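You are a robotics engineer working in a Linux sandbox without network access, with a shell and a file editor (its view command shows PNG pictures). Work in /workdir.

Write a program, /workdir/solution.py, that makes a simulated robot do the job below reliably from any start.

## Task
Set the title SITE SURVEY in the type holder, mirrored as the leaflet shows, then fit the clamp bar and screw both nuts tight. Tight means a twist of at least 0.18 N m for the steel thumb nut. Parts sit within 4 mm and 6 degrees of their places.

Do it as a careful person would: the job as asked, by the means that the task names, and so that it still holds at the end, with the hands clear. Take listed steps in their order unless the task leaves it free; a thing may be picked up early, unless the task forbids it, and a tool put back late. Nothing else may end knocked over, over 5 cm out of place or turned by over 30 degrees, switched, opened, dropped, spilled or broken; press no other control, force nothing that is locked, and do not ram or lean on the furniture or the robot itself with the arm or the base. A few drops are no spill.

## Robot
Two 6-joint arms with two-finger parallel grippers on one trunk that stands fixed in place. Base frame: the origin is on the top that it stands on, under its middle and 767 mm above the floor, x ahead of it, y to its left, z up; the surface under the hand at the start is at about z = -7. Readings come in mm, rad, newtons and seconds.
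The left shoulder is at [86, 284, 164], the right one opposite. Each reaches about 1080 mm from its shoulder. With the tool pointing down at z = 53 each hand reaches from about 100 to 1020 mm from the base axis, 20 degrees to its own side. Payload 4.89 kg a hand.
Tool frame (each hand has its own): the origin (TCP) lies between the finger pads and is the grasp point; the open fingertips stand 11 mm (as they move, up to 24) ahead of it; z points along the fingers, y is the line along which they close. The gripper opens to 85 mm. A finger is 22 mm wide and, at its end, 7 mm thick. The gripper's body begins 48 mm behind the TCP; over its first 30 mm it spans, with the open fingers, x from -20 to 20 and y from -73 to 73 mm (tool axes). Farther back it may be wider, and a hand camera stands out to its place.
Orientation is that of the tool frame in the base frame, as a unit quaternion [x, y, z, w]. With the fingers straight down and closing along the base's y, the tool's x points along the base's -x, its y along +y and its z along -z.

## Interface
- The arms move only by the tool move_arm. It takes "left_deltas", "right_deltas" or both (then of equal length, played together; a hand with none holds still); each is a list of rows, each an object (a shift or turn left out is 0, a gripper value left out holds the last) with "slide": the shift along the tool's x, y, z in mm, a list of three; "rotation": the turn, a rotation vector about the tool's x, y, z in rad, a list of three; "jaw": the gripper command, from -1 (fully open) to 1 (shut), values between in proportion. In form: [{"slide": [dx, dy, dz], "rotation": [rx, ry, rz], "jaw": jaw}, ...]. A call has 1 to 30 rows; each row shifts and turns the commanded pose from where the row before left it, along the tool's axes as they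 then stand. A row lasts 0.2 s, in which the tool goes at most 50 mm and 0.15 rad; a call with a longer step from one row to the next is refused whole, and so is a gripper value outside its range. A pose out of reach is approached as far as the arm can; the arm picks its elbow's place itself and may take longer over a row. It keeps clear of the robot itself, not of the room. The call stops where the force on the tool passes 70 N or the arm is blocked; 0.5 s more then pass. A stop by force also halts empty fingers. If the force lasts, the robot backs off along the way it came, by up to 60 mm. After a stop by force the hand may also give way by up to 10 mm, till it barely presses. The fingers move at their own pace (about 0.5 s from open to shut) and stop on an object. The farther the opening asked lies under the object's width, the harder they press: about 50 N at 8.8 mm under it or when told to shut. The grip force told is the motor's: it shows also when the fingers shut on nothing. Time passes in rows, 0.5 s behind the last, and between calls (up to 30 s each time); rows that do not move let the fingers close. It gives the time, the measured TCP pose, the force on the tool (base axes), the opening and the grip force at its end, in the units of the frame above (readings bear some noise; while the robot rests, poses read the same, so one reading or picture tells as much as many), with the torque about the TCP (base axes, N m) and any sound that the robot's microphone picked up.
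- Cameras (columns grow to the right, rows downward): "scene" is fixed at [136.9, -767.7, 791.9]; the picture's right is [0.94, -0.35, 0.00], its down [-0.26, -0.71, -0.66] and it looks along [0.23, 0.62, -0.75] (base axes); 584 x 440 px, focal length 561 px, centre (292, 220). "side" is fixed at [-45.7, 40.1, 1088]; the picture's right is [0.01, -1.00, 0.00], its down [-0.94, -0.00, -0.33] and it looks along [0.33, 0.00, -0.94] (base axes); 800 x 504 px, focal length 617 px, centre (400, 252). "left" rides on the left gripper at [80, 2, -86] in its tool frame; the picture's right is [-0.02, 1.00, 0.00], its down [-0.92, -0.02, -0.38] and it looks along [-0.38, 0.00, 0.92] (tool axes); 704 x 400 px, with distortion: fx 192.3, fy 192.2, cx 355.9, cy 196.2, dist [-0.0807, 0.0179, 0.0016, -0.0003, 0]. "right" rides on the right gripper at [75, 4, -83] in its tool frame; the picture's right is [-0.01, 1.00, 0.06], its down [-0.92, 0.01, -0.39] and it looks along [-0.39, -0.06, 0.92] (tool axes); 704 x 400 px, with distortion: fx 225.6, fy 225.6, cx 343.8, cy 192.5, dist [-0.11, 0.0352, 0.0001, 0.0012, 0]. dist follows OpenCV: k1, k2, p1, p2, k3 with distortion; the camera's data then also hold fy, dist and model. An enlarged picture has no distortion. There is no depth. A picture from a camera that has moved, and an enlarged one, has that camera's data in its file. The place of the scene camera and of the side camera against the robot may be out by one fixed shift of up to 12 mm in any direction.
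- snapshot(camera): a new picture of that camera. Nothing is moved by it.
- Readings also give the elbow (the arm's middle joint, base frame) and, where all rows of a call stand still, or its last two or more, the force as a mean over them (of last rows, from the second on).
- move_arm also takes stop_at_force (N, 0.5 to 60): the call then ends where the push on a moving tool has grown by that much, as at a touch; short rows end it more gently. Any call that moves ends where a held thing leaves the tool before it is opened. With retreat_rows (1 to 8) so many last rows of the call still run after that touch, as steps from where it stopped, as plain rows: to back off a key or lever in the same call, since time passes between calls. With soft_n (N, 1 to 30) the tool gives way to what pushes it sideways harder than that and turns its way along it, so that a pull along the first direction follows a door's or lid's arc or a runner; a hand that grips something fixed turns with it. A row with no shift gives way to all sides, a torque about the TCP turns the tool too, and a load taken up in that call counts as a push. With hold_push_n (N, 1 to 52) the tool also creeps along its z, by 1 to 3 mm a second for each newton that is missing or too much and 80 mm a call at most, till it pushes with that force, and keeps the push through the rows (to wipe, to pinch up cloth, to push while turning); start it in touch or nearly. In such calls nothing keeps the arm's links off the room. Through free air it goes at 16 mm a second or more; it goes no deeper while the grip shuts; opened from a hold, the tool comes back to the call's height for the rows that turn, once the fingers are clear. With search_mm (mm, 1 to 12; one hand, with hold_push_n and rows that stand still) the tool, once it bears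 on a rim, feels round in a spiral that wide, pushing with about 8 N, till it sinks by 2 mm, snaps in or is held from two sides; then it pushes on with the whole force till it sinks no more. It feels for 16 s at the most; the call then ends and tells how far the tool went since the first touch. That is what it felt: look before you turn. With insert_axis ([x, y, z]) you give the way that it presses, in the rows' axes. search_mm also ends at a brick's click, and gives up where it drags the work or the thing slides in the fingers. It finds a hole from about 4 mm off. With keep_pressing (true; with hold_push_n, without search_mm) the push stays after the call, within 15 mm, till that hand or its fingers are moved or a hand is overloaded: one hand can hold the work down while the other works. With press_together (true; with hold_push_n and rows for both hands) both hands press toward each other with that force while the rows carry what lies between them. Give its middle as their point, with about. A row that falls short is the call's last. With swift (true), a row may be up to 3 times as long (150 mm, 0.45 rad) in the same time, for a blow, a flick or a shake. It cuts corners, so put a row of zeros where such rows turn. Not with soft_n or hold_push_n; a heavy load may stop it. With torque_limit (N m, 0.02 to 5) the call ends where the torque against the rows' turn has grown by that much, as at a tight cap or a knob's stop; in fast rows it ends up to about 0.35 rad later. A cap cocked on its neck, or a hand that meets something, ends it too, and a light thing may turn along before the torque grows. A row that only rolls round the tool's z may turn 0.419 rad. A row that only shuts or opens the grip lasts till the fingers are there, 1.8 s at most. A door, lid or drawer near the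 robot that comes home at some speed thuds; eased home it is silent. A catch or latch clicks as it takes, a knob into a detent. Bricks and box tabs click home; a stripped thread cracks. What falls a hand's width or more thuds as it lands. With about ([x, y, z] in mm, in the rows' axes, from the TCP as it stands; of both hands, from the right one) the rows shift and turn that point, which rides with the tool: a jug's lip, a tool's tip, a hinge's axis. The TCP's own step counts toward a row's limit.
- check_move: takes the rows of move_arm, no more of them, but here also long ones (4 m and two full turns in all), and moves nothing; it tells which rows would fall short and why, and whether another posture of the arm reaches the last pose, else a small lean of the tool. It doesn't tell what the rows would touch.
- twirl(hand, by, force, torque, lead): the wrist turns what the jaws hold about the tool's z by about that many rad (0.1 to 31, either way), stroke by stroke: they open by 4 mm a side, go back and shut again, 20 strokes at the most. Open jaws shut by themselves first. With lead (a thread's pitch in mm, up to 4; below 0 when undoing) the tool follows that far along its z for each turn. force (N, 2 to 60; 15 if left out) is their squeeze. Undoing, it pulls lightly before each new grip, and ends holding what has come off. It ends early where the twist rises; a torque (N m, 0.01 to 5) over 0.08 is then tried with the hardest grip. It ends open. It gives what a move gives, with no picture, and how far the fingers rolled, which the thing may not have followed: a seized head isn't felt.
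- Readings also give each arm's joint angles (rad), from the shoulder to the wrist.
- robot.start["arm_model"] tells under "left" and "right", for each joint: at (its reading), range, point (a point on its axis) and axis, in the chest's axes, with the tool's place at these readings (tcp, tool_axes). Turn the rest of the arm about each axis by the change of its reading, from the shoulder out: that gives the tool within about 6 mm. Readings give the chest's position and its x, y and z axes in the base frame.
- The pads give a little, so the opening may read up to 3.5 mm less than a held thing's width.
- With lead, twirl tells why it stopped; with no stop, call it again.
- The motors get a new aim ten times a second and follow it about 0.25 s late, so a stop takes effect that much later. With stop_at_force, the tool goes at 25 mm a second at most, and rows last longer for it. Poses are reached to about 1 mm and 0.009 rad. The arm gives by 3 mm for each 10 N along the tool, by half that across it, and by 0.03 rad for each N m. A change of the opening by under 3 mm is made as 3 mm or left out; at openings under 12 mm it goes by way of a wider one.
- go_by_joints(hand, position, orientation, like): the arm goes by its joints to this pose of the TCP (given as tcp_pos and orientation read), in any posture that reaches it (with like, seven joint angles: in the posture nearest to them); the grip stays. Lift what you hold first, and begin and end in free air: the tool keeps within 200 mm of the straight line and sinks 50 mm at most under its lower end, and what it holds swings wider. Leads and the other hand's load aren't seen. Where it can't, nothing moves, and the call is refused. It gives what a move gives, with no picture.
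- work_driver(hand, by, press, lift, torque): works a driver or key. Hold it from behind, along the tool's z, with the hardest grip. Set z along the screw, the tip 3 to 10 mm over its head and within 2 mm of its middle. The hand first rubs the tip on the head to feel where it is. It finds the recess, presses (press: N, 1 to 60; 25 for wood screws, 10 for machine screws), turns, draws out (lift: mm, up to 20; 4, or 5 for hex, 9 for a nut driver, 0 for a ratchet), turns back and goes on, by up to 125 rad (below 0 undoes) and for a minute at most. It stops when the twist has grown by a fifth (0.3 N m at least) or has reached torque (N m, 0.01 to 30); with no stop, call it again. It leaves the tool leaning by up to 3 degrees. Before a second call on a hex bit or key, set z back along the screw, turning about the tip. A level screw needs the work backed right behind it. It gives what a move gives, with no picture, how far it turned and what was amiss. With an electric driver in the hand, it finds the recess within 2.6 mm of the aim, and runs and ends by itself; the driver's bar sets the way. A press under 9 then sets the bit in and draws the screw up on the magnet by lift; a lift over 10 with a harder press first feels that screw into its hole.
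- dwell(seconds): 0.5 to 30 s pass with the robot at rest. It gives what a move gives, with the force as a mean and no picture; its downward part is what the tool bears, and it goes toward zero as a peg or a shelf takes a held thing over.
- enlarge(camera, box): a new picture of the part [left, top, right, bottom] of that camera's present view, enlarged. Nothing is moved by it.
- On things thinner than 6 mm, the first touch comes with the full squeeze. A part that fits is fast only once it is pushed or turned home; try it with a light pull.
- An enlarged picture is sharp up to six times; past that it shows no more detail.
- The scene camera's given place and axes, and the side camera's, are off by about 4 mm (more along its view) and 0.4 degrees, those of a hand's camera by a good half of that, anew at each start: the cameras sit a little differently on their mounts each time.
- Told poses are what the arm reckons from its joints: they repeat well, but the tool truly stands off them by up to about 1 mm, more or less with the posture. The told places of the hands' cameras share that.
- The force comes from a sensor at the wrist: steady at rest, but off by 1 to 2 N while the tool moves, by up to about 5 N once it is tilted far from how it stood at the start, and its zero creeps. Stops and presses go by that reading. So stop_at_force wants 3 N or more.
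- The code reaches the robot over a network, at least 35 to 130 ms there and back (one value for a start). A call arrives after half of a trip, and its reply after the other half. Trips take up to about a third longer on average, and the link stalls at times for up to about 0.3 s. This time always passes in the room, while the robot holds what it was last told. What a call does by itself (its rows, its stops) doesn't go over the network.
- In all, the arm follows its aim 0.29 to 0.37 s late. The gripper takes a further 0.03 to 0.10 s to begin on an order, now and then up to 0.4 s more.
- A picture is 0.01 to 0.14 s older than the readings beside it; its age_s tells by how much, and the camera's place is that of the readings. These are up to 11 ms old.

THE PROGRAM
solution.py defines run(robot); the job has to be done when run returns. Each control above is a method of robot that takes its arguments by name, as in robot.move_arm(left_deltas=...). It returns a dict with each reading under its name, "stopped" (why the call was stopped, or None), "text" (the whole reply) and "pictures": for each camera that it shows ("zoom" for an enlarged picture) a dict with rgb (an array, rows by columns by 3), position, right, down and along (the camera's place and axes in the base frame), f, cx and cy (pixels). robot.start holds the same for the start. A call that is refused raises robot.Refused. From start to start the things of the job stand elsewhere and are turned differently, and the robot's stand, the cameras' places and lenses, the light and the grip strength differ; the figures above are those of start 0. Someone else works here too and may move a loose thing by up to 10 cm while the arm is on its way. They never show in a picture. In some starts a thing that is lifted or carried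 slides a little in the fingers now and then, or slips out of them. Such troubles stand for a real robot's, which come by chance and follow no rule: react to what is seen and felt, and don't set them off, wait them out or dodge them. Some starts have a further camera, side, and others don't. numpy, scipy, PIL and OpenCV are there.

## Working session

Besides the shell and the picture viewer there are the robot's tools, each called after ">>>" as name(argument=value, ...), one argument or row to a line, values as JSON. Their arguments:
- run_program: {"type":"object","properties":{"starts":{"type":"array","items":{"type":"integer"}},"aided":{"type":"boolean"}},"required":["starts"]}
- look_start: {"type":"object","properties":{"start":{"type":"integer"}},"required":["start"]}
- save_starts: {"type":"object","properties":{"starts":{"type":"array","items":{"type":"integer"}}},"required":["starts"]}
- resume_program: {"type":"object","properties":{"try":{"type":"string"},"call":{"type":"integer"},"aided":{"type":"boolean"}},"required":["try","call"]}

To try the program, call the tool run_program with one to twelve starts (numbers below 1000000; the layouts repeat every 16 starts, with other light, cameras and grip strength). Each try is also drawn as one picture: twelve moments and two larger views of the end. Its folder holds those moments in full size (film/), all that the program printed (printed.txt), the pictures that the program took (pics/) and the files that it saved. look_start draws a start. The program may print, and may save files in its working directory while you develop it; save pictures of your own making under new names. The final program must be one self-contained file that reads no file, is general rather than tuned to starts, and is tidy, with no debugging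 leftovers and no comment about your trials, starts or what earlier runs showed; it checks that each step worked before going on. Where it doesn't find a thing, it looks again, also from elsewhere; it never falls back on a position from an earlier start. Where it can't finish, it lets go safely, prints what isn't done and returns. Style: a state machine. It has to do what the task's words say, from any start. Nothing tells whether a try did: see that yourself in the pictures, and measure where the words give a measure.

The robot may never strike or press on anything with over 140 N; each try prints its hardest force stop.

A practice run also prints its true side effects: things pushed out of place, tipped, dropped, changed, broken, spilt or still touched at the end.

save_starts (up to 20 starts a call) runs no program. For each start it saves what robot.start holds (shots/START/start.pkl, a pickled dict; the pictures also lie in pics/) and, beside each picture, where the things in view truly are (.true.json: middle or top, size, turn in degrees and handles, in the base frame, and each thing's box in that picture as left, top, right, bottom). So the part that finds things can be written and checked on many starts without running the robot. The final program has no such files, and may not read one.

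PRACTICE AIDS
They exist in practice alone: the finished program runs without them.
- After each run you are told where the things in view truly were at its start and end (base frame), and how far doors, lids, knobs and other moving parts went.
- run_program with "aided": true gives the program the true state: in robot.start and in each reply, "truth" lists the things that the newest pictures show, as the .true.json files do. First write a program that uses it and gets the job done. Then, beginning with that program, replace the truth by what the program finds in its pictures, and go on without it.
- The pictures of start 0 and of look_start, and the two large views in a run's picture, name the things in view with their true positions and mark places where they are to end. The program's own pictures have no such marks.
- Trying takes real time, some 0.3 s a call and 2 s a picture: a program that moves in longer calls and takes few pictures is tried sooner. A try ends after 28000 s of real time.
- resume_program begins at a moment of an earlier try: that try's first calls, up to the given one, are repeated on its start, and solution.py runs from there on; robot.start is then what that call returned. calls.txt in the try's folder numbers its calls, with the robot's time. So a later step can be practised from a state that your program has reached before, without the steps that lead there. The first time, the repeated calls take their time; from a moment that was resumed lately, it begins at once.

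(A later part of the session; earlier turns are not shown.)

>>> run_program(
  starts=[1054,1042,1044,1045,1046,1047,1048,1052,1055,1070],
)

```text
start 1054: the program crashed; ended at 982 s after 672 calls; force stops 0; side effects: th nut2 is still touched; picture: runs/034_start1054/film.png
truly, at the start (base frame, mm): type holder middle [304.0, -27.0, 4.0], turned 111.0 degrees; brass letter s middle [398.0, 275.0, 1.0], turned -116.0 degrees; brass letter i middle [368.0, -256.0, 7.0], turned 159.0 degrees; brass letter t middle [298.0, 298.0, 7.0], turned -43.0 degrees; brass letter e middle [178.0, 191.0, 7.0], turned 86.0 degrees; brass space middle [195.0, -252.0, 0.0], turned -35.0 degrees; brass letter s middle [235.0, 189.0, 7.0], turned 84.0 degrees; brass letter u middle [183.0, 295.0, 7.0], turned -75.0 degrees; brass letter r middle [297.0, -174.0, -2.0], turned 130.0 degrees; brass letter v middle [462.0, 197.0, 1.0], turned -31.0 degrees; brass letter e middle [205.0, -305.0, 1.0], turned 31.0 degrees; brass letter y middle [367.0, 130.0, 7.0], turned -179.0 degrees; clamp bar middle [455.0, -413.0, 8.0], turned 129.0 degrees; steel thumb nut middle [459.0, -277.0, 1.0], turned 69.0 degrees; steel thumb nut middle [410.0, -216.0, 1.0], turned 109.0 degrees; type leaflet middle [646.0, -84.0, 130.0], turned -89.0 degrees
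truly, at the end (base frame, mm): type holder middle [301.0, -19.0, 4.0], turned 111.0 degrees; brass letter s middle [270.0, 43.0, 11.0], turned 111.0 degrees; brass letter i middle [273.0, 33.0, 11.0], turned -69.0 degrees; brass letter t middle [277.0, 22.0, 11.0], turned 111.0 degrees; brass letter e middle [283.0, 10.0, 11.0], turned 111.0 degrees; brass space middle [286.0, -1.0, 10.0], turned -69.0 degrees; brass letter s middle [291.0, -12.0, 11.0], turned 111.0 degrees; brass letter u middle [296.0, -25.0, 11.0], turned 111.0 degrees; brass letter r middle [301.0, -39.0, 11.0], turned 111.0 degrees; brass letter v middle [307.0, -54.0, 11.0], turned 111.0 degrees; brass letter e middle [312.0, -68.0, 11.0], turned 111.0 degrees; brass letter y middle [317.0, -82.0, 11.0], turned 111.0 degrees; clamp bar middle [314.0, -15.0, 12.0], turned 111.0 degrees; steel thumb nut middle [459.0, -276.0, 1.0], turned 69.0 degrees; steel thumb nut middle [277.0, 82.0, 16.0], turned -45.0 degrees; brass letter o middle [352.0, 163.0, 8.0], turned -85.0 degrees
truly, parts that move: old report foot prong turns from 0 (shut) to 90 (open) degrees: 90 at the start, 90 to 90 on the way, 90 at the end
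Traceback (most recent call last):
  File "solution.py", line 2196, in run
    Job(robot).run()
    ~~~~~~~~~~~~~~^^
  File "solution.py", line 1808, in run
    state = getattr(self, state.name.lower())()
  File "solution.py", line 2248, in g
    tr(name.upper(),self.bench.seated,'call',_C[0],'cpu',round(time.process_time()));return f(self)
                                                                                            ~^^^^^^
  File "solution.py", line 2119, in tighten
    tight = self.arm.twist(40, TORQUE if self.tally[State.TIGHTEN] < 3 else SLIPPERY_TORQUE, push=18)
  File "solution.py", line 2212, in g
    r=f(*a,**k);after(r,*a,**k);return r
                ~~~~~^^^^^^^^^^
TypeError: <lambda>() got an unexpected keyword argument 'push'

start 1042: the program crashed; ended at 1128 s after 747 calls; force stops 0; side effects: th nut1 is still touched; picture: runs/034_start1042/film.png
truly, at the start (base frame, mm): type holder middle [369.0, -101.0, 7.0], turned 176.0 degrees; brass letter s middle [307.0, 337.0, 11.0], turned -84.0 degrees; brass letter i middle [481.0, -230.0, 11.0], turned -85.0 degrees; brass letter t middle [459.0, 241.0, 5.0], turned -43.0 degrees; brass letter e middle [290.0, 129.0, 11.0], turned 107.0 degrees; brass space middle [393.0, -200.0, 9.0], turned 51.0 degrees; brass letter s middle [472.0, 183.0, 5.0], turned -20.0 degrees; brass letter u middle [205.0, 97.0, 2.0], turned 51.0 degrees; brass letter r middle [188.0, -256.0, 5.0], turned -143.0 degrees; brass letter v middle [163.0, 154.0, 5.0], turned -121.0 degrees; brass letter e middle [345.0, -247.0, 11.0], turned -30.0 degrees; brass letter y middle [326.0, 198.0, 11.0], turned 79.0 degrees; clamp bar middle [346.0, -420.0, 8.0], turned 120.0 degrees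; steel thumb nut middle [290.0, -215.0, 5.0], turned -40.0 degrees; steel thumb nut middle [464.0, -295.0, 5.0], turned 108.0 degrees; brass letter l middle [446.0, -229.0, 12.0], turned -95.0 degrees
truly, at the end (base frame, mm): type holder middle [365.0, -101.0, 7.0], turned 176.0 degrees; brass letter s middle [294.0, -103.0, 15.0], turned 176.0 degrees; brass letter i middle [305.0, -104.0, 15.0], turned 176.0 degrees; brass letter t middle [317.0, -105.0, 15.0], turned 176.0 degrees; brass letter e middle [331.0, -106.0, 15.0], turned 176.0 degrees; brass space middle [343.0, -107.0, 14.0], turned -4.0 degrees; brass letter s middle [354.0, -107.0, 15.0], turned 176.0 degrees; brass letter u middle [368.0, -109.0, 15.0], turned 176.0 degrees; brass letter r middle [384.0, -110.0, 15.0], turned 176.0 degrees; brass letter v middle [400.0, -111.0, 15.0], turned 176.0 degrees; brass letter e middle [415.0, -112.0, 15.0], turned 176.0 degrees; brass letter y middle [431.0, -113.0, 15.0], turned 176.0 degrees; clamp bar middle [367.0, -87.0, 16.0], turned 176.0 degrees; steel thumb nut middle [260.0, -78.0, 20.0], turned 155.0 degrees; steel thumb nut middle [464.0, -295.0, 5.0], turned 108.0 degrees; brass letter l middle [446.0, -229.0, 12.0], turned -95.0 degrees
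truly, parts that move: old report foot prong turns from 0 (shut) to 90 (open) degrees: 90 at the start, 90 to 90 on the way, 90 at the end
SET_PIECE: the letter R does not go down into the channel.
The letter E sits badly in the fingers and is taken anew.
The thumb nut sits badly in the fingers and is taken anew.
Traceback (most recent call last):
  File "solution.py", line 2196, in run
    Job(robot).run()
    ~~~~~~~~~~~~~~^^
  File "solution.py", line 1808, in run
    state = getattr(self, state.name.lower())()
  File "solution.py", line 2248, in g
    tr(name.upper(),self.bench.seated,'call',_C[0],'cpu',round(time.process_time()));return f(self)
                                                                                            ~^^^^^^
  File "solution.py", line 2119, in tighten
    tight = self.arm.twist(40, TORQUE if self.tally[State.TIGHTEN] < 3 else SLIPPERY_TORQUE, push=18)
  File "solution.py", line 2212, in g
    r=f(*a,**k);after(r,*a,**k);return r
                ~~~~~^^^^^^^^^^
TypeError: <lambda>() got an unexpected keyword argument 'push'

start 1044: the program ran to its end; ended at 1649 s after 1307 calls; force stops 0; side effects: none; picture: runs/034_start1044/film.png
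truly, at the start (base frame, mm): type holder middle [314.0, 27.0, 8.0], turned -46.0 degrees; brass letter s middle [239.0, 323.0, 12.0], turned 6.0 degrees; brass letter i middle [360.0, -379.0, 6.0], turned 37.0 degrees; brass letter t middle [442.0, 165.0, 6.0], turned -39.0 degrees; brass letter e middle [430.0, 230.0, 6.0], turned 1.0 degrees; brass space middle [451.0, -269.0, 10.0], turned -58.0 degrees; brass letter s middle [265.0, -286.0, 12.0], turned 162.0 degrees; brass letter u middle [143.0, 277.0, 6.0], turned 2.0 degrees; brass letter r middle [167.0, -294.0, 6.0], turned -82.0 degrees; brass letter v middle [290.0, 335.0, 12.0], turned 26.0 degrees; brass letter e middle [281.0, 280.0, 12.0], turned 28.0 degrees; brass letter y middle [235.0, 252.0, 12.0], turned -143.0 degrees; clamp bar middle [307.0, -339.0, 17.0], turned -172.0 degrees; steel thumb nut middle [264.0, -191.0, 5.0], turned 59.0 degrees; steel thumb nut middle [301.0, -382.0, -1.0], turned 38.0 degrees; old report front cover spine middle [627.0, -508.0, 5.0], turned to 92.1 degrees (shut 0.0, open 90.0)
truly, at the end (base frame, mm): type holder middle [317.0, 26.0, 8.0], turned -46.0 degrees; brass letter s middle [375.0, -23.0, 17.0], turned -46.0 degrees; brass letter i middle [368.0, -15.0, 17.0], turned -46.0 degrees; brass letter t middle [359.0, -5.0, 17.0], turned -46.0 degrees; brass letter e middle [430.0, 230.0, 6.0], turned 1.0 degrees; brass space middle [340.0, 14.0, 15.0], turned -46.0 degrees; brass letter s middle [331.0, 23.0, 17.0], turned -46.0 degrees; brass letter u middle [320.0, 34.0, 17.0], turned -46.0 degrees; brass letter r middle [309.0, 47.0, 17.0], turned -46.0 degrees; brass letter v middle [297.0, 59.0, 17.0], turned -46.0 degrees; brass letter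 e middle [348.0, 5.0, 17.0], turned -46.0 degrees; brass letter y middle [235.0, 252.0, 12.0], turned -143.0 degrees; clamp bar middle [307.0, -339.0, 17.0], turned -172.0 degrees; steel thumb nut middle [278.0, -256.0, 5.0], turned 59.0 degrees; steel thumb nut middle [301.0, -382.0, -1.0], turned 38.0 degrees; brass letter n middle [324.0, 389.0, 12.0], turned -75.0 degrees
truly, parts that move: old report front cover spine turns from 0 (shut) to 90 (open) degrees: 92.1 at the start, 92.1 to 92.1 on the way, 92.1 at the end; old report foot prong turns from 0 (shut) to 90 (open) degrees: 90 at the start, 90 to 90 on the way, 90 at the end; old report foot prong root turns from 0 (shut) to 75 (open) degrees: -0 at the start, -0 to -0 on the way, -0 at the end
FEEL: the holder is not where it was.
FEEL: the holder is not where it was.
FEEL: the holder is not where it was.
A place could not be inspected: the left arm has no clear way.
A place could not be inspected: no hand gets to look there.
A place could not be inspected: the left arm has no clear way.
A place could not be inspected: the left arm has no clear way.
A place could not be inspected: the left arm has no clear way.
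A place could not be inspected: no hand gets to look there.
Not in place: letter E, letter Y, clamp bar, thumb nut, thumb nut

start 1045: the program crashed; ended at 1179 s after 837 calls; force stops 0; side effects: th nut2 is still touched; picture: runs/034_start1045/film.png
truly, at the start (base frame, mm): type holder middle [331.0, 72.0, 8.0], turned -126.0 degrees; brass letter s middle [433.0, 390.0, 6.0], turned -72.0 degrees; brass letter i middle [289.0, -105.0, 6.0], turned -104.0 degrees; brass letter t middle [498.0, -335.0, 12.0], turned 4.0 degrees; brass letter e middle [248.0, 235.0, 12.0], turned -3.0 degrees; brass space middle [403.0, -150.0, 10.0], turned -111.0 degrees; brass letter s middle [158.0, 231.0, 6.0], turned 173.0 degrees; brass letter u middle [155.0, 177.0, 6.0], turned -36.0 degrees; brass letter r middle [410.0, 287.0, 12.0], turned 47.0 degrees; brass letter v middle [364.0, 346.0, 12.0], turned 84.0 degrees; brass letter e middle [356.0, -178.0, 12.0], turned 102.0 degrees; brass letter y middle [185.0, 394.0, 12.0], turned 74.0 degrees; clamp bar middle [388.0, -309.0, 17.0], turned 5.0 degrees; steel thumb nut middle [255.0, -166.0, 5.0], turned -74.0 degrees; steel thumb nut middle [193.0, -122.0, -1.0], turned -146.0 degrees; pencil middle [615.0, 537.0, 73.0], turned -13.0 degrees
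truly, at the end (base frame, mm): type holder middle [329.0, 64.0, 8.0], turned -126.0 degrees; brass letter s middle [328.0, 48.0, 17.0], turned -126.0 degrees; brass letter i middle [295.0, 4.0, 17.0], turned -126.0 degrees; brass letter t middle [303.0, 15.0, 17.0], turned -126.0 degrees; brass letter e middle [313.0, 27.0, 17.0], turned -126.0 degrees; brass space middle [321.0, 38.0, 16.0], turned 54.0 degrees; brass letter s middle [288.0, -6.0, 17.0], turned -126.0 degrees; brass letter u middle [338.0, 61.0, 17.0], turned -126.0 degrees; brass letter r middle [348.0, 75.0, 17.0], turned -126.0 degrees; brass letter v middle [359.0, 90.0, 17.0], turned -126.0 degrees; brass letter e middle [369.0, 104.0, 17.0], turned -126.0 degrees; brass letter y middle [379.0, 118.0, 17.0], turned -126.0 degrees; clamp bar middle [315.0, 73.0, 18.0], turned -126.0 degrees; steel thumb nut middle [255.0, -166.0, 5.0], turned -74.0 degrees; steel thumb nut middle [245.0, -23.0, 22.0], turned 175.0 degrees; brass letter l middle [453.0, -149.0, 12.0], turned -82.0 degrees
FEEL: the holder is not where it was.
PICK: the letter S is not where it was.
The letter E sits badly in the fingers and is taken anew.
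The letter E sits badly in the fingers and is taken anew.
PUT_DOWN: the left arm stopped: stopped in row 9 (left hand): the held thing left the tool; the commanded pose is now the measured one.
Traceback (most recent call last):
  File "solution.py", line 2196, in run
    Job(robot).run()
    ~~~~~~~~~~~~~~^^
  File "solution.py", line 1808, in run
    state = getattr(self, state.name.lower())()
  File "solution.py", line 2248, in g
    tr(name.upper(),self.bench.seated,'call',_C[0],'cpu',round(time.process_time()));return f(self)
                                                                                            ~^^^^^^
  File "solution.py", line 2119, in tighten
    tight = self.arm.twist(40, TORQUE if self.tally[State.TIGHTEN] < 3 else SLIPPERY_TORQUE, push=18)
  File "solution.py", line 2212, in g
    r=f(*a,**k);after(r,*a,**k);return r
                ~~~~~^^^^^^^^^^
TypeError: <lambda>() got an unexpected keyword argument 'push'

start 1046: the program crashed; ended at 1102 s after 685 calls; force stops 0; side effects: th nut1 is still touched; picture: runs/034_start1046/film.png
truly, at the start (base frame, mm): type holder middle [356.0, 22.0, 11.0], turned -179.0 degrees; brass letter s middle [220.0, 346.0, 9.0], turned -124.0 degrees; brass letter i middle [481.0, -215.0, 15.0], turned -156.0 degrees; brass letter t middle [402.0, -307.0, 15.0], turned -121.0 degrees; brass letter e middle [481.0, 183.0, 15.0], turned -92.0 degrees; brass space middle [349.0, -306.0, 13.0], turned -41.0 degrees; brass letter s middle [341.0, 309.0, 15.0], turned -102.0 degrees; brass letter u middle [365.0, 416.0, 9.0], turned 135.0 degrees; brass letter r middle [382.0, -216.0, 15.0], turned -45.0 degrees; brass letter v middle [504.0, 252.0, 12.0], turned 135.0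 degrees; brass letter e middle [431.0, 289.0, 15.0], turned -132.0 degrees; brass letter y middle [357.0, 187.0, 15.0], turned -42.0 degrees; clamp bar middle [186.0, -308.0, 14.0], turned 168.0 degrees; steel thumb nut middle [183.0, -150.0, 3.0], turned -72.0 degrees; steel thumb nut middle [381.0, -361.0, 9.0], turned -28.0 degrees; pencil middle [696.0, 361.0, 78.0], turned -40.0 degrees
truly, at the end (base frame, mm): type holder middle [341.0, 19.0, 11.0], turned -180.0 degrees; brass letter s middle [269.0, 11.0, 20.0], turned -180.0 degrees; brass letter i middle [280.0, 10.0, 20.0], turned -180.0 degrees; brass letter t middle [293.0, 11.0, 20.0], turned -180.0 degrees; brass letter e middle [394.0, 11.0, 20.0], turned 180.0 degrees; brass space middle [319.0, 11.0, 18.0], turned 0.0 degrees; brass letter s middle [330.0, 11.0, 20.0], turned -180.0 degrees; brass letter u middle [346.0, 11.0, 20.0], turned -180.0 degrees; brass letter r middle [362.0, 11.0, 20.0], turned -179.0 degrees; brass letter v middle [379.0, 11.0, 20.0], turned 180.0 degrees; brass letter e middle [307.0, 11.0, 20.0], turned -180.0 degrees; brass letter y middle [410.0, 11.0, 20.0], turned -180.0 degrees; clamp bar middle [341.0, 33.0, 21.0], turned -180.0 degrees; steel thumb nut middle [232.0, 32.0, 24.0], turned 112.0 degrees; steel thumb nut middle [381.0, -361.0, 9.0], turned -28.0 degrees; brass letter o middle [451.0, 201.0, 16.0], turned -93.0 degrees
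truly, parts that move: old report foot prong turns from 0 (shut) to 90 (open) degrees: 90 at the start, 90 to 90 on the way, 90 at the end; old report foot prong root turns from 0 (shut) to 75 (open) degrees: -0 at the start, -0 to -0 on the way, -0 at the end
FEEL: the holder is not where it was.
SET_PIECE: the space does not go down into the channel.
Traceback (most recent call last):
  File "solution.py", line 2196, in run
    Job(robot).run()
    ~~~~~~~~~~~~~~^^
  File "solution.py", line 1808, in run
    state = getattr(self, state.name.lower())()
  File "solution.py", line 2248, in g
    tr(name.upper(),self.bench.seated,'call',_C[0],'cpu',round(time.process_time()));return f(self)
                                                                                            ~^^^^^^
  File "solution.py", line 2119, in tighten
    tight = self.arm.twist(40, TORQUE if self.tally[State.TIGHTEN] < 3 else SLIPPERY_TORQUE, push=18)
  File "solution.py", line 2212, in g
    r=f(*a,**k);after(r,*a,**k);return r
                ~~~~~^^^^^^^^^^
TypeError: <lambda>() got an unexpected keyword argument 'push'

start 1047: the program crashed; ended at 1017 s after 689 calls; force stops 0; side effects: th nut1 is still touched; picture: runs/034_start1047/film.png
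truly, at the start (base frame, mm): type holder middle [360.0, 3.0, 8.0], turned -11.0 degrees; brass letter s middle [271.0, 426.0, 5.0], turned -178.0 degrees; brass letter i middle [478.0, -162.0, 5.0], turned 144.0 degrees; brass letter t middle [533.0, 224.0, 5.0], turned 107.0 degrees; brass letter e middle [367.0, -250.0, 11.0], turned 153.0 degrees; brass space middle [272.0, 216.0, 9.0], turned 155.0 degrees; brass letter s middle [236.0, 186.0, 5.0], turned 23.0 degrees; brass letter u middle [551.0, 356.0, 5.0], turned 49.0 degrees; brass letter r middle [392.0, 314.0, 11.0], turned -106.0 degrees; brass letter v middle [406.0, -262.0, 11.0], turned -16.0 degrees; brass letter e middle [223.0, -336.0, 11.0], turned -104.0 degrees; brass letter y middle [302.0, 245.0, 11.0], turned -94.0 degrees; clamp bar middle [403.0, -366.0, 16.0], turned -50.0 degrees; steel thumb nut middle [302.0, -261.0, 5.0], turned 103.0 degrees; steel thumb nut middle [184.0, -179.0, -2.0], turned -50.0 degrees; brass letter o middle [447.0, 221.0, 11.0], turned -99.0 degrees
truly, at the end (base frame, mm): type holder middle [360.0, 2.0, 8.0], turned -12.0 degrees; brass letter s middle [437.0, -5.0, 16.0], turned -12.0 degrees; brass letter i middle [425.0, -3.0, 16.0], turned 168.0 degrees; brass letter t middle [412.0, 0.0, 16.0], turned -12.0 degrees; brass letter e middle [398.0, 3.0, 16.0], turned -12.0 degrees; brass space middle [385.0, 5.0, 14.0], turned 168.0 degrees; brass letter s middle [373.0, 8.0, 16.0], turned -12.0 degrees; brass letter u middle [358.0, 11.0, 16.0], turned -12.0 degrees; brass letter r middle [341.0, 15.0, 16.0], turned -12.0 degrees; brass letter v middle [324.0, 18.0, 16.0], turned -12.0 degrees; brass letter e middle [308.0, 21.0, 16.0], turned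 -12.0 degrees; brass letter y middle [291.0, 25.0, 16.0], turned -12.0 degrees; clamp bar middle [356.0, -13.0, 17.0], turned 169.0 degrees; steel thumb nut middle [469.0, -36.0, 21.0], turned -84.0 degrees; steel thumb nut middle [184.0, -179.0, -2.0], turned -50.0 degrees; brass letter l middle [450.0, -208.0, 10.0], turned -100.0 degrees
truly, parts that move: old report foot prong turns from 0 (shut) to 90 (open) degrees: 90 at the start, 90 to 90 on the way, 90 at the end
SET_PIECE: the letter E does not show in the fingers.
The letter E sits badly in the fingers and is taken anew.
The letter E sits badly in the fingers and is taken anew.
Traceback (most recent call last):
  File "solution.py", line 2196, in run
    Job(robot).run()
    ~~~~~~~~~~~~~~^^
  File "solution.py", line 1808, in run
    state = getattr(self, state.name.lower())()
  File "solution.py", line 2248, in g
    tr(name.upper(),self.bench.seated,'call',_C[0],'cpu',round(time.process_time()));return f(self)
                                                                                            ~^^^^^^
  File "solution.py", line 2119, in tighten
    tight = self.arm.twist(40, TORQUE if self.tally[State.TIGHTEN] < 3 else SLIPPERY_TORQUE, push=18)
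  File "solution.py", line 2212, in g
    r=f(*a,**k);after(r,*a,**k);return r
                ~~~~~^^^^^^^^^^
TypeError: <lambda>() got an unexpected keyword argument 'push'

start 1048: the program crashed; ended at 1260 s after 867 calls; force stops 0; side effects: th nut2 is still touched; picture: runs/034_start1048/film.png
truly, at the start (base frame, mm): type holder middle [318.0, -25.0, 7.0], turned -46.0 degrees; brass letter s middle [386.0, -238.0, 11.0], turned 172.0 degrees; brass letter i middle [500.0, -332.0, 11.0], turned -67.0 degrees; brass letter t middle [307.0, 225.0, 11.0], turned -174.0 degrees; brass letter e middle [310.0, 323.0, 11.0], turned 2.0 degrees; brass space middle [340.0, 280.0, 9.0], turned -85.0 degrees; brass letter s middle [516.0, 307.0, 4.0], turned 130.0 degrees; brass letter u middle [219.0, 333.0, 4.0], turned -180.0 degrees; brass letter r middle [198.0, -290.0, 4.0], turned 122.0 degrees; brass letter v middle [469.0, 254.0, 11.0], turned 74.0 degrees; brass letter e middle [469.0, -271.0, 11.0], turned -102.0 degrees; brass letter y middle [265.0, 284.0, 11.0], turned -127.0 degrees; clamp bar middle [390.0, -422.0, 14.0], turned 168.0 degrees; steel thumb nut middle [426.0, -348.0, 4.0], turned -51.0 degrees; steel thumb nut middle [465.0, -379.0, 4.0], turned 116.0 degrees; pencil middle [799.0, 382.0, 65.0], turned -1.0 degrees
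truly, at the end (base frame, mm): type holder middle [320.0, -27.0, 7.0], turned -46.0 degrees; brass letter s middle [382.0, -79.0, 16.0], turned -46.0 degrees; brass letter i middle [373.0, -70.0, 16.0], turned -46.0 degrees; brass letter t middle [364.0, -60.0, 16.0], turned -46.0 degrees; brass letter e middle [353.0, -49.0, 16.0], turned -46.0 degrees; brass space middle [344.0, -39.0, 14.0], turned 134.0 degrees; brass letter s middle [335.0, -30.0, 16.0], turned -46.0 degrees; brass letter u middle [324.0, -18.0, 16.0], turned -46.0 degrees; brass letter r middle [311.0, -5.0, 16.0], turned -46.0 degrees; brass letter v middle [298.0, 8.0, 16.0], turned -46.0 degrees; brass letter e middle [286.0, 20.0, 16.0], turned -46.0 degrees; brass letter y middle [274.0, 33.0, 16.0], turned -46.0 degrees; clamp bar middle [308.0, -38.0, 17.0], turned -46.0 degrees; steel thumb nut middle [426.0, -348.0, 4.0], turned -51.0 degrees; steel thumb nut middle [392.0, -125.0, 21.0], turned -45.0 degrees; brass letter l middle [498.0, -248.0, 9.0], turned -106.0 degrees
truly, parts that move: punch lever turns from 0 (shut) to 25 (open) degrees: -0 at the start, -0 to -0 on the way, -0 at the end
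FEEL: the holder is not where it was.
FEEL: the holder is not where it was.
FEEL: the holder is not where it was.
The letter I sits badly in the fingers and is taken anew.
PICK: the left arm stopped: stopped in row 4 (left hand): the held thing left the tool; the commanded pose is now the measured one.
PICK: the left arm stopped: stopped in row 4 (left hand): the held thing left the tool; the commanded pose is now the measured one.
Traceback (most recent call last):
  File "solution.py", line 2196, in run
    Job(robot).run()
    ~~~~~~~~~~~~~~^^
  File "solution.py", line 1808, in run
    state = getattr(self, state.name.lower())()
  File "solution.py", line 2248, in g
    tr(name.upper(),self.bench.seated,'call',_C[0],'cpu',round(time.process_time()));return f(self)
                                                                                            ~^^^^^^
  File "solution.py", line 2119, in tighten
    tight = self.arm.twist(40, TORQUE if self.tally[State.TIGHTEN] < 3 else SLIPPERY_TORQUE, push=18)
  File "solution.py", line 2212, in g
    r=f(*a,**k);after(r,*a,**k);return r
                ~~~~~^^^^^^^^^^
TypeError: <lambda>() got an unexpected keyword argument 'push'

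start 1052: the program crashed; ended at 1129 s after 734 calls; force stops 0; side effects: th nut2 is still touched; picture: runs/034_start1052/film.png
truly, at the start (base frame, mm): type holder middle [351.0, 3.0, 12.0], turned 161.0 degrees; brass letter s middle [464.0, 110.0, 15.0], turned 21.0 degrees; brass letter i middle [317.0, -438.0, 9.0], turned 151.0 degrees; brass letter t middle [278.0, 271.0, 15.0], turned -167.0 degrees; brass letter e middle [201.0, 117.0, 9.0], turned -81.0 degrees; brass space middle [410.0, -440.0, 8.0], turned -156.0 degrees; brass letter s middle [389.0, 145.0, 15.0], turned 44.0 degrees; brass letter u middle [363.0, -335.0, 15.0], turned -67.0 degrees; brass letter r middle [460.0, 202.0, 15.0], turned -58.0 degrees; brass letter v middle [232.0, 283.0, 9.0], turned 9.0 degrees; brass letter e middle [242.0, -198.0, 9.0], turned 105.0 degrees; brass letter y middle [352.0, 154.0, 15.0], turned -49.0 degrees; clamp bar middle [214.0, -387.0, 11.0], turned -106.0 degrees; steel thumb nut middle [382.0, -291.0, 9.0], turned 12.0 degrees; steel thumb nut middle [466.0, -176.0, 4.0], turned -73.0 degrees; type leaflet middle [655.0, -128.0, 140.0], turned -83.0 degrees
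truly, at the end (base frame, mm): type holder middle [346.0, 5.0, 12.0], turned 160.0 degrees; brass letter s middle [333.0, 1.0, 20.0], turned 160.0 degrees; brass letter i middle [287.0, 17.0, 20.0], turned 160.0 degrees; brass letter t middle [298.0, 14.0, 20.0], turned 160.0 degrees; brass letter e middle [311.0, 9.0, 20.0], turned 160.0 degrees; brass space middle [322.0, 5.0, 18.0], turned 160.0 degrees; brass letter s middle [277.0, 21.0, 20.0], turned 160.0 degrees; brass letter u middle [346.0, -4.0, 20.0], turned 160.0 degrees; brass letter r middle [361.0, -9.0, 20.0], turned 160.0 degrees; brass letter v middle [376.0, -14.0, 20.0], turned 160.0 degrees; brass letter e middle [390.0, -19.0, 20.0], turned 160.0 degrees; brass letter y middle [405.0, -24.0, 20.0], turned 160.0 degrees; clamp bar middle [350.0, 18.0, 21.0], turned -20.0 degrees; steel thumb nut middle [382.0, -291.0, 9.0], turned 12.0 degrees; steel thumb nut middle [251.0, 53.0, 24.0], turned 115.0 degrees; type board middle [363.0, 220.0, 1.0], turned -91.0 degrees
truly, parts that move: punch lever turns from 0 (shut) to 25 (open) degrees: -0 at the start, -0 to -0 on the way, -0 at the end
Traceback (most recent call last):
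  File "solution.py", line 2196, in run
    Job(robot).run()
    ~~~~~~~~~~~~~~^^
  File "solution.py", line 1808, in run
    state = getattr(self, state.name.lower())()
  File "solution.py", line 2248, in g
    tr(name.upper(),self.bench.seated,'call',_C[0],'cpu',round(time.process_time()));return f(self)
                                                                                            ~^^^^^^
  File "solution.py", line 2119, in tighten
    tight = self.arm.twist(40, TORQUE if self.tally[State.TIGHTEN] < 3 else SLIPPERY_TORQUE, push=18)
  File "solution.py", line 2212, in g
    r=f(*a,**k);after(r,*a,**k);return r
                ~~~~~^^^^^^^^^^
TypeError: <lambda>() got an unexpected keyword argument 'push'

start 1055: the program crashed; ended at 1393 s after 1020 calls; force stops 0; side effects: th nut1 is still touched; picture: runs/034_start1055/film.png
truly, at the start (base frame, mm): type holder middle [400.0, 60.0, 12.0], turned 157.0 degrees; brass letter s middle [338.0, 436.0, 16.0], turned 22.0 degrees; brass letter i middle [285.0, -300.0, 16.0], turned 133.0 degrees; brass letter t middle [480.0, -227.0, 16.0], turned -6.0 degrees; brass letter e middle [369.0, 235.0, 16.0], turned -95.0 degrees; brass space middle [250.0, -193.0, 14.0], turned -132.0 degrees; brass letter s middle [458.0, 394.0, 16.0], turned 11.0 degrees; brass letter u middle [433.0, 292.0, 16.0], turned -14.0 degrees; brass letter r middle [374.0, 391.0, 16.0], turned -159.0 degrees; brass letter v middle [283.0, 282.0, 16.0], turned -53.0 degrees; brass letter e middle [213.0, -207.0, 12.0], turned 119.0 degrees; brass letter y middle [426.0, 413.0, 16.0], turned 149.0 degrees; clamp bar middle [279.0, -345.0, 17.0], turned -6.0 degrees; steel thumb nut middle [278.0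, -139.0, 9.0], turned -155.0 degrees; steel thumb nut middle [244.0, -242.0, 9.0], turned -86.0 degrees; type leaflet middle [657.0, -73.0, 142.0], turned -97.0 degrees
truly, at the end (base frame, mm): type holder middle [400.0, 60.0, 12.0], turned 157.0 degrees; brass letter s middle [329.0, 82.0, 21.0], turned 157.0 degrees; brass letter i middle [340.0, 78.0, 21.0], turned 157.0 degrees; brass letter t middle [351.0, 72.0, 21.0], turned 157.0 degrees; brass letter e middle [364.0, 67.0, 21.0], turned 157.0 degrees; brass space middle [376.0, 62.0, 19.0], turned 157.0 degrees; brass letter s middle [387.0, 58.0, 21.0], turned 157.0 degrees; brass letter u middle [400.0, 52.0, 21.0], turned 157.0 degrees; brass letter r middle [415.0, 46.0, 21.0], turned 157.0 degrees; brass letter v middle [431.0, 39.0, 21.0], turned 157.0 degrees; brass letter e middle [445.0, 33.0, 21.0], turned 157.0 degrees; brass letter y middle [460.0, 26.0, 21.0], turned 157.0 degrees; clamp bar middle [406.0, 74.0, 21.0], turned -23.0 degrees; steel thumb nut middle [304.0, 117.0, 25.0], turned 51.0 degrees; steel thumb nut middle [244.0, -242.0, 9.0], turned -86.0 degrees; brass letter o middle [427.0, 232.0, 17.0], turned -108.0 degrees
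truly, parts that move: old report foot prong turns from 0 (shut) to 90 (open) degrees: 90 at the start, 90 to 90 on the way, 90 at the end
SET_PIECE: the left arm stopped: stopped in row 1 (left hand): the held thing left the tool; the commanded pose is now the measured one.
PICK: the left arm stopped: stopped in row 4 (left hand): the held thing left the tool; the commanded pose is now the measured one.
PICK: the letter E is not where it was.
PUT_DOWN: the right arm stopped: stopped in row 4 (right hand): the held thing left the tool; the commanded pose is now the measured one.
Traceback (most recent call last):
  File "solution.py", line 2196, in run
    Job(robot).run()
    ~~~~~~~~~~~~~~^^
  File "solution.py", line 1808, in run
    state = getattr(self, state.name.lower())()
  File "solution.py", line 2248, in g
    tr(name.upper(),self.bench.seated,'call',_C[0],'cpu',round(time.process_time()));return f(self)
                                                                                            ~^^^^^^
  File "solution.py", line 2119, in tighten
    tight = self.arm.twist(40, TORQUE if self.tally[State.TIGHTEN] < 3 else SLIPPERY_TORQUE, push=18)
  File "solution.py", line 2212, in g
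    r=f(*a,**k);after(r,*a,**k);return r
                ~~~~~^^^^^^^^^^
TypeError: <lambda>() got an unexpected keyword argument 'push'

start 1070: the program crashed; ended at 1104 s after 700 calls; force stops 0; side effects: th nut2 is still touched; picture: runs/034_start1070/film.png
truly, at the start (base frame, mm): type holder middle [304.0, -27.0, 4.0], turned 111.0 degrees; brass letter s middle [398.0, 275.0, 1.0], turned -116.0 degrees; brass letter i middle [368.0, -256.0, 7.0], turned 159.0 degrees; brass letter t middle [298.0, 298.0, 7.0], turned -43.0 degrees; brass letter e middle [178.0, 191.0, 7.0], turned 86.0 degrees; brass space middle [195.0, -252.0, 0.0], turned -35.0 degrees; brass letter s middle [235.0, 189.0, 7.0], turned 84.0 degrees; brass letter u middle [183.0, 295.0, 7.0], turned -75.0 degrees; brass letter r middle [307.0, -181.0, 4.0], turned 131.0 degrees; brass letter v middle [462.0, 197.0, 1.0], turned -31.0 degrees; brass letter e middle [205.0, -305.0, 1.0], turned 31.0 degrees; brass letter y middle [367.0, 130.0, 7.0], turned -179.0 degrees; clamp bar middle [454.0, -413.0, 8.0], turned 129.0 degrees; steel thumb nut middle [459.0, -277.0, 1.0], turned 69.0 degrees; steel thumb nut middle [410.0, -216.0, 1.0], turned 109.0 degrees; type leaflet middle [646.0, -84.0, 130.0], turned -89.0 degrees
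truly, at the end (base frame, mm): type holder middle [304.0, -27.0, 4.0], turned 111.0 degrees; brass letter s middle [293.0, -20.0, 11.0], turned 111.0 degrees; brass letter i middle [276.0, 25.0, 11.0], turned -69.0 degrees; brass letter t middle [280.0, 14.0, 11.0], turned 111.0 degrees; brass letter e middle [285.0, 2.0, 11.0], turned 111.0 degrees; brass space middle [289.0, -9.0, 10.0], turned -69.0 degrees; brass letter s middle [272.0, 35.0, 11.0], turned 111.0 degrees; brass letter u middle [298.0, -32.0, 11.0], turned 111.0 degrees; brass letter r middle [304.0, -47.0, 11.0], turned 111.0 degrees; brass letter v middle [309.0, -61.0, 11.0], turned 111.0 degrees; brass letter e middle [315.0, -75.0, 11.0], turned 111.0 degrees; brass letter y middle [320.0, -89.0, 11.0], turned 111.0 degrees; clamp bar middle [317.0, -22.0, 12.0], turned 111.0 degrees; steel thumb nut middle [459.0, -277.0, 1.0], turned 69.0 degrees; steel thumb nut middle [279.0, 75.0, 16.0], turned -21.0 degrees; brass letter o middle [352.0, 163.0, 8.0], turned -85.0 degrees
truly, parts that move: old report foot prong turns from 0 (shut) to 90 (open) degrees: 90 at the start, 90 to 90 on the way, 90 at the end
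FEEL: the holder is not where it was.
FEEL: the holder is not where it was.
FEEL: the holder is not where it was.
Traceback (most recent call last):
  File "solution.py", line 2196, in run
    Job(robot).run()
    ~~~~~~~~~~~~~~^^
  File "solution.py", line 1808, in run
    state = getattr(self, state.name.lower())()
  File "solution.py", line 2248, in g
    tr(name.upper(),self.bench.seated,'call',_C[0],'cpu',round(time.process_time()));return f(self)
                                                                                            ~^^^^^^
  File "solution.py", line 2119, in tighten
    tight = self.arm.twist(40, TORQUE if self.tally[State.TIGHTEN] < 3 else SLIPPERY_TORQUE, push=18)
  File "solution.py", line 2212, in g
    r=f(*a,**k);after(r,*a,**k);return r
                ~~~~~^^^^^^^^^^
TypeError: <lambda>() got an unexpected keyword argument 'push'
```

```bash
cd /workdir; cat dev/x_log.py; wc -l dev/s*_*.py; ls runs | tail -12
```

```text
# ---- dev logging
import pickle,time,os,sys
np.set_printoptions(precision=2,suppress=True,linewidth=200)
def pe(p): return np.r_[p.pos,np.degrees(rotvec(p.rot))].round(2)
_F=open('trace.txt','w');_J=[];_N=[0];os.makedirs('v',exist_ok=True)
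def tr(*a):
    t=_J[0].arm.readings['time'] if _J else 0
    print('%6.1f'%t,*[('%.2f'%x if isinstance(x,float) else x) for x in a],file=_F,flush=True)
def ids(views): return [v.n for v in views]
def desc(b): return None if b is None else f"{b.name!r} at {b.middle.round(1)} yaw {heading(b.pose.rot[:,0]):.1f} up {b.up.round(2)} sc {b.scale:.3f} score {b.score:.2f}"
def wrapf(owner,name,after):
    f=owner[name] if isinstance(owner,dict) else getattr(owner,name)
    def g(*a,**k):
        r=f(*a,**k);after(r,*a,**k);return r
    if isinstance(owner,dict): owner[name]=g
    else: setattr(owner,name,g)
def _pic(v,arm,*a):
    v.n=_N[0];_N[0]+=1
    pickle.dump(dict(pic=dict(rgb=cv2.imencode('.png',v.rgb)[1],f=v.f,cx=v.centre[0]+.5,cy=v.centre[1]+.5),tool=(v.tool.rot,v.tool.pos),mount=(arm.mount.rot,arm.mount.pos),gap=arm.gap,arm=arm.name,truth=arm.readings.get('truth')),open(f'v/{v.n}.pkl','wb'))
wrapf(Arm,'picture',_pic)
_C=[0]
def _call(r,arm,control,**k):
    _C[0]+=1
    extra=[l for l in r['text'].split('\n') if not l.startswith(('left_','right_','chest','time','left j','right j','every row','stops so far','truth'))]
    if extra and control!='enlarge': tr('  call',_C[0],control,' | '.join(extra)[:230])
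wrapf(Arm,'call',_call)
def _follow(r,arm,path,opening=None,**k): tr('    mv',arm.name[0],len(path)-1,arm.pose.pos.round(1),*(['top',round(max(p.pos[2] for p in path))] if _J[0].load and len(path)>8 else []),'err',pe(path[-1].inverse()@arm.pose),'F',arm.force,*(['off',_J[0].off_seat(_J[0].carried)] if _J[0].load and _J[0].bench.holder else []))
wrapf(Arm,'follow',_follow)
wrapf(Arm,'touch',lambda r,arm,goal,force:tr('  touch',r,arm.pose.pos-goal.pos,arm.force))
wrapf(Arm,'twist',lambda r,arm,*a:tr('  twist',a,r,arm.read('ft_torque'),arm.force,arm.pose.pos,'roll',float(arm.roll(arm.pose))))
wrapf(Arm,'play',lambda r,arm,rows,**k:tr('    tq',float(arm.read('ft_torque')[2]),arm.force) if sys._getframe(2).f_code.co_name=='twist' else 0)
wrapf(Arm,'grip',lambda r,arm,o:tr('    grip',float(o),arm.gap))
_K=[0]
def pack(b): return (b.name,len(b.shape.prisms),b.pose.rot,b.pose.pos,b.scale,b.score)
def keep(kind,r,body,views,args,others):
    _K[0]+=1;pickle.dump((kind,pack(r),body and pack(body),ids(views),args,[pack(o) for o in others]),open(f'v/fit{_K[0]}.pkl','wb'));return f'#{_K[0]}'
G=globals()
wrapf(G,'true_mount',lambda r,*a:tr('  cal',float(r[1])))
wrapf(G,'identify',lambda r,V,m,s,o:tr('  identify',keep('identify',r,None,V,(m,s),o),ids(V),desc(r),float(likeness(r,V))))
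wrapf(G,'locate',lambda r,b,V,sp,an,others=(),growth=0:tr('   locate',keep('locate',r,b,V,(sp,an),others),ids(V),desc(r),pe(b.pose.inverse()@r.pose)))
wrapf(G,'track',lambda r,b,V,sl,sp,an,others=():tr('  track',keep('track',r,b,V,(sl,sp,an),others),ids(V),repr(r.name),float(r.score),pe(b.pose.inverse()@r.pose),*([float(likeness(r,V))] if r.name in WIDTHS else [])))
wrapf(G,'refit',lambda r,b,V,sl,others=():tr('   refit',keep('refit',r,b,V,(sl,),others),ids(V),repr(r.name),float(r.score),pe(b.pose.inverse()@r.pose)) if sys._getframe(2).f_code.co_name!='track' else 0)
wrapf(Job,'see_load',lambda r,j,V:tr('  load firm',bool(r),j.load.middle.round(1),'tilt',float(degrees_between(j.load.pose.rot,j.grasp.hold.rot.T))))
wrapf(Job,'after_setback',lambda r,j,s:tr('  at',j.arm.name,j.arm.pose.pos.round(),'lean',round(degrees_between(j.arm.pose.rot[:,2],-Z)),'roll',round(j.arm.roll(j.arm.pose)),'gap',j.arm.gap,'F',j.arm.force,*(['off',j.off_seat(j.carried)] if j.load and j.bench.holder else [])))
wrapf(Bench,'likeliest',lambda r,*a:tr('  leads',r and r[0].name,[(*b.middle.round().astype(int).tolist(),round(float(b.scale),2),round(float(b.score),2)) for b in r[:4]]))
wrapf(Bench,'plan_grasp',lambda g,b,p,**k:tr('  grasp',desc(p),g.arm.name,'rest',g.rest,'lean',round(degrees_between(g.tool.rot[:,2],-Z)),'roll',round(g.arm.roll(g.tool)),'play',round(g.opening-g.width),'room',float(b.obstacles([t for t in b.things() if t is not p]).room(g.arm,g.tool,g.opening)),'rough',float(roughness(g))))
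def _state(name):
    f=getattr(Job,name)
    def g(self):
        tr(name.upper(),self.bench.seated,'call',_C[0],'cpu',round(time.process_time()));return f(self)
    setattr(Job,name,g)
for _s in State:
    if _s is not State.END: _state(_s.name.lower())
wrapf(Job,'__init__',lambda r,j,robot:_J.append(j))
import builtins
def print(*a,**k):
    builtins.print(*a,**k)
    if 'file' not in k: tr('!!',*a)
   245 dev/s0_head.py
   135 dev/s1_parts.py
   233 dev/s2_vision.py
   130 dev/s2b_pieces.py
   191 dev/s2c_survey.py
   215 dev/s3_arm.py
   173 dev/s4_plan.py
   434 dev/s5_bench.py
   440 dev/s6_job.py
  2168 dev/solution_022.py
  4364 total
032_start1042
033_start1042
034_start1042
034_start1044
034_start1045
034_start1046
034_start1047
034_start1048
034_start1052
034_start1054
034_start1055
034_start1070
```

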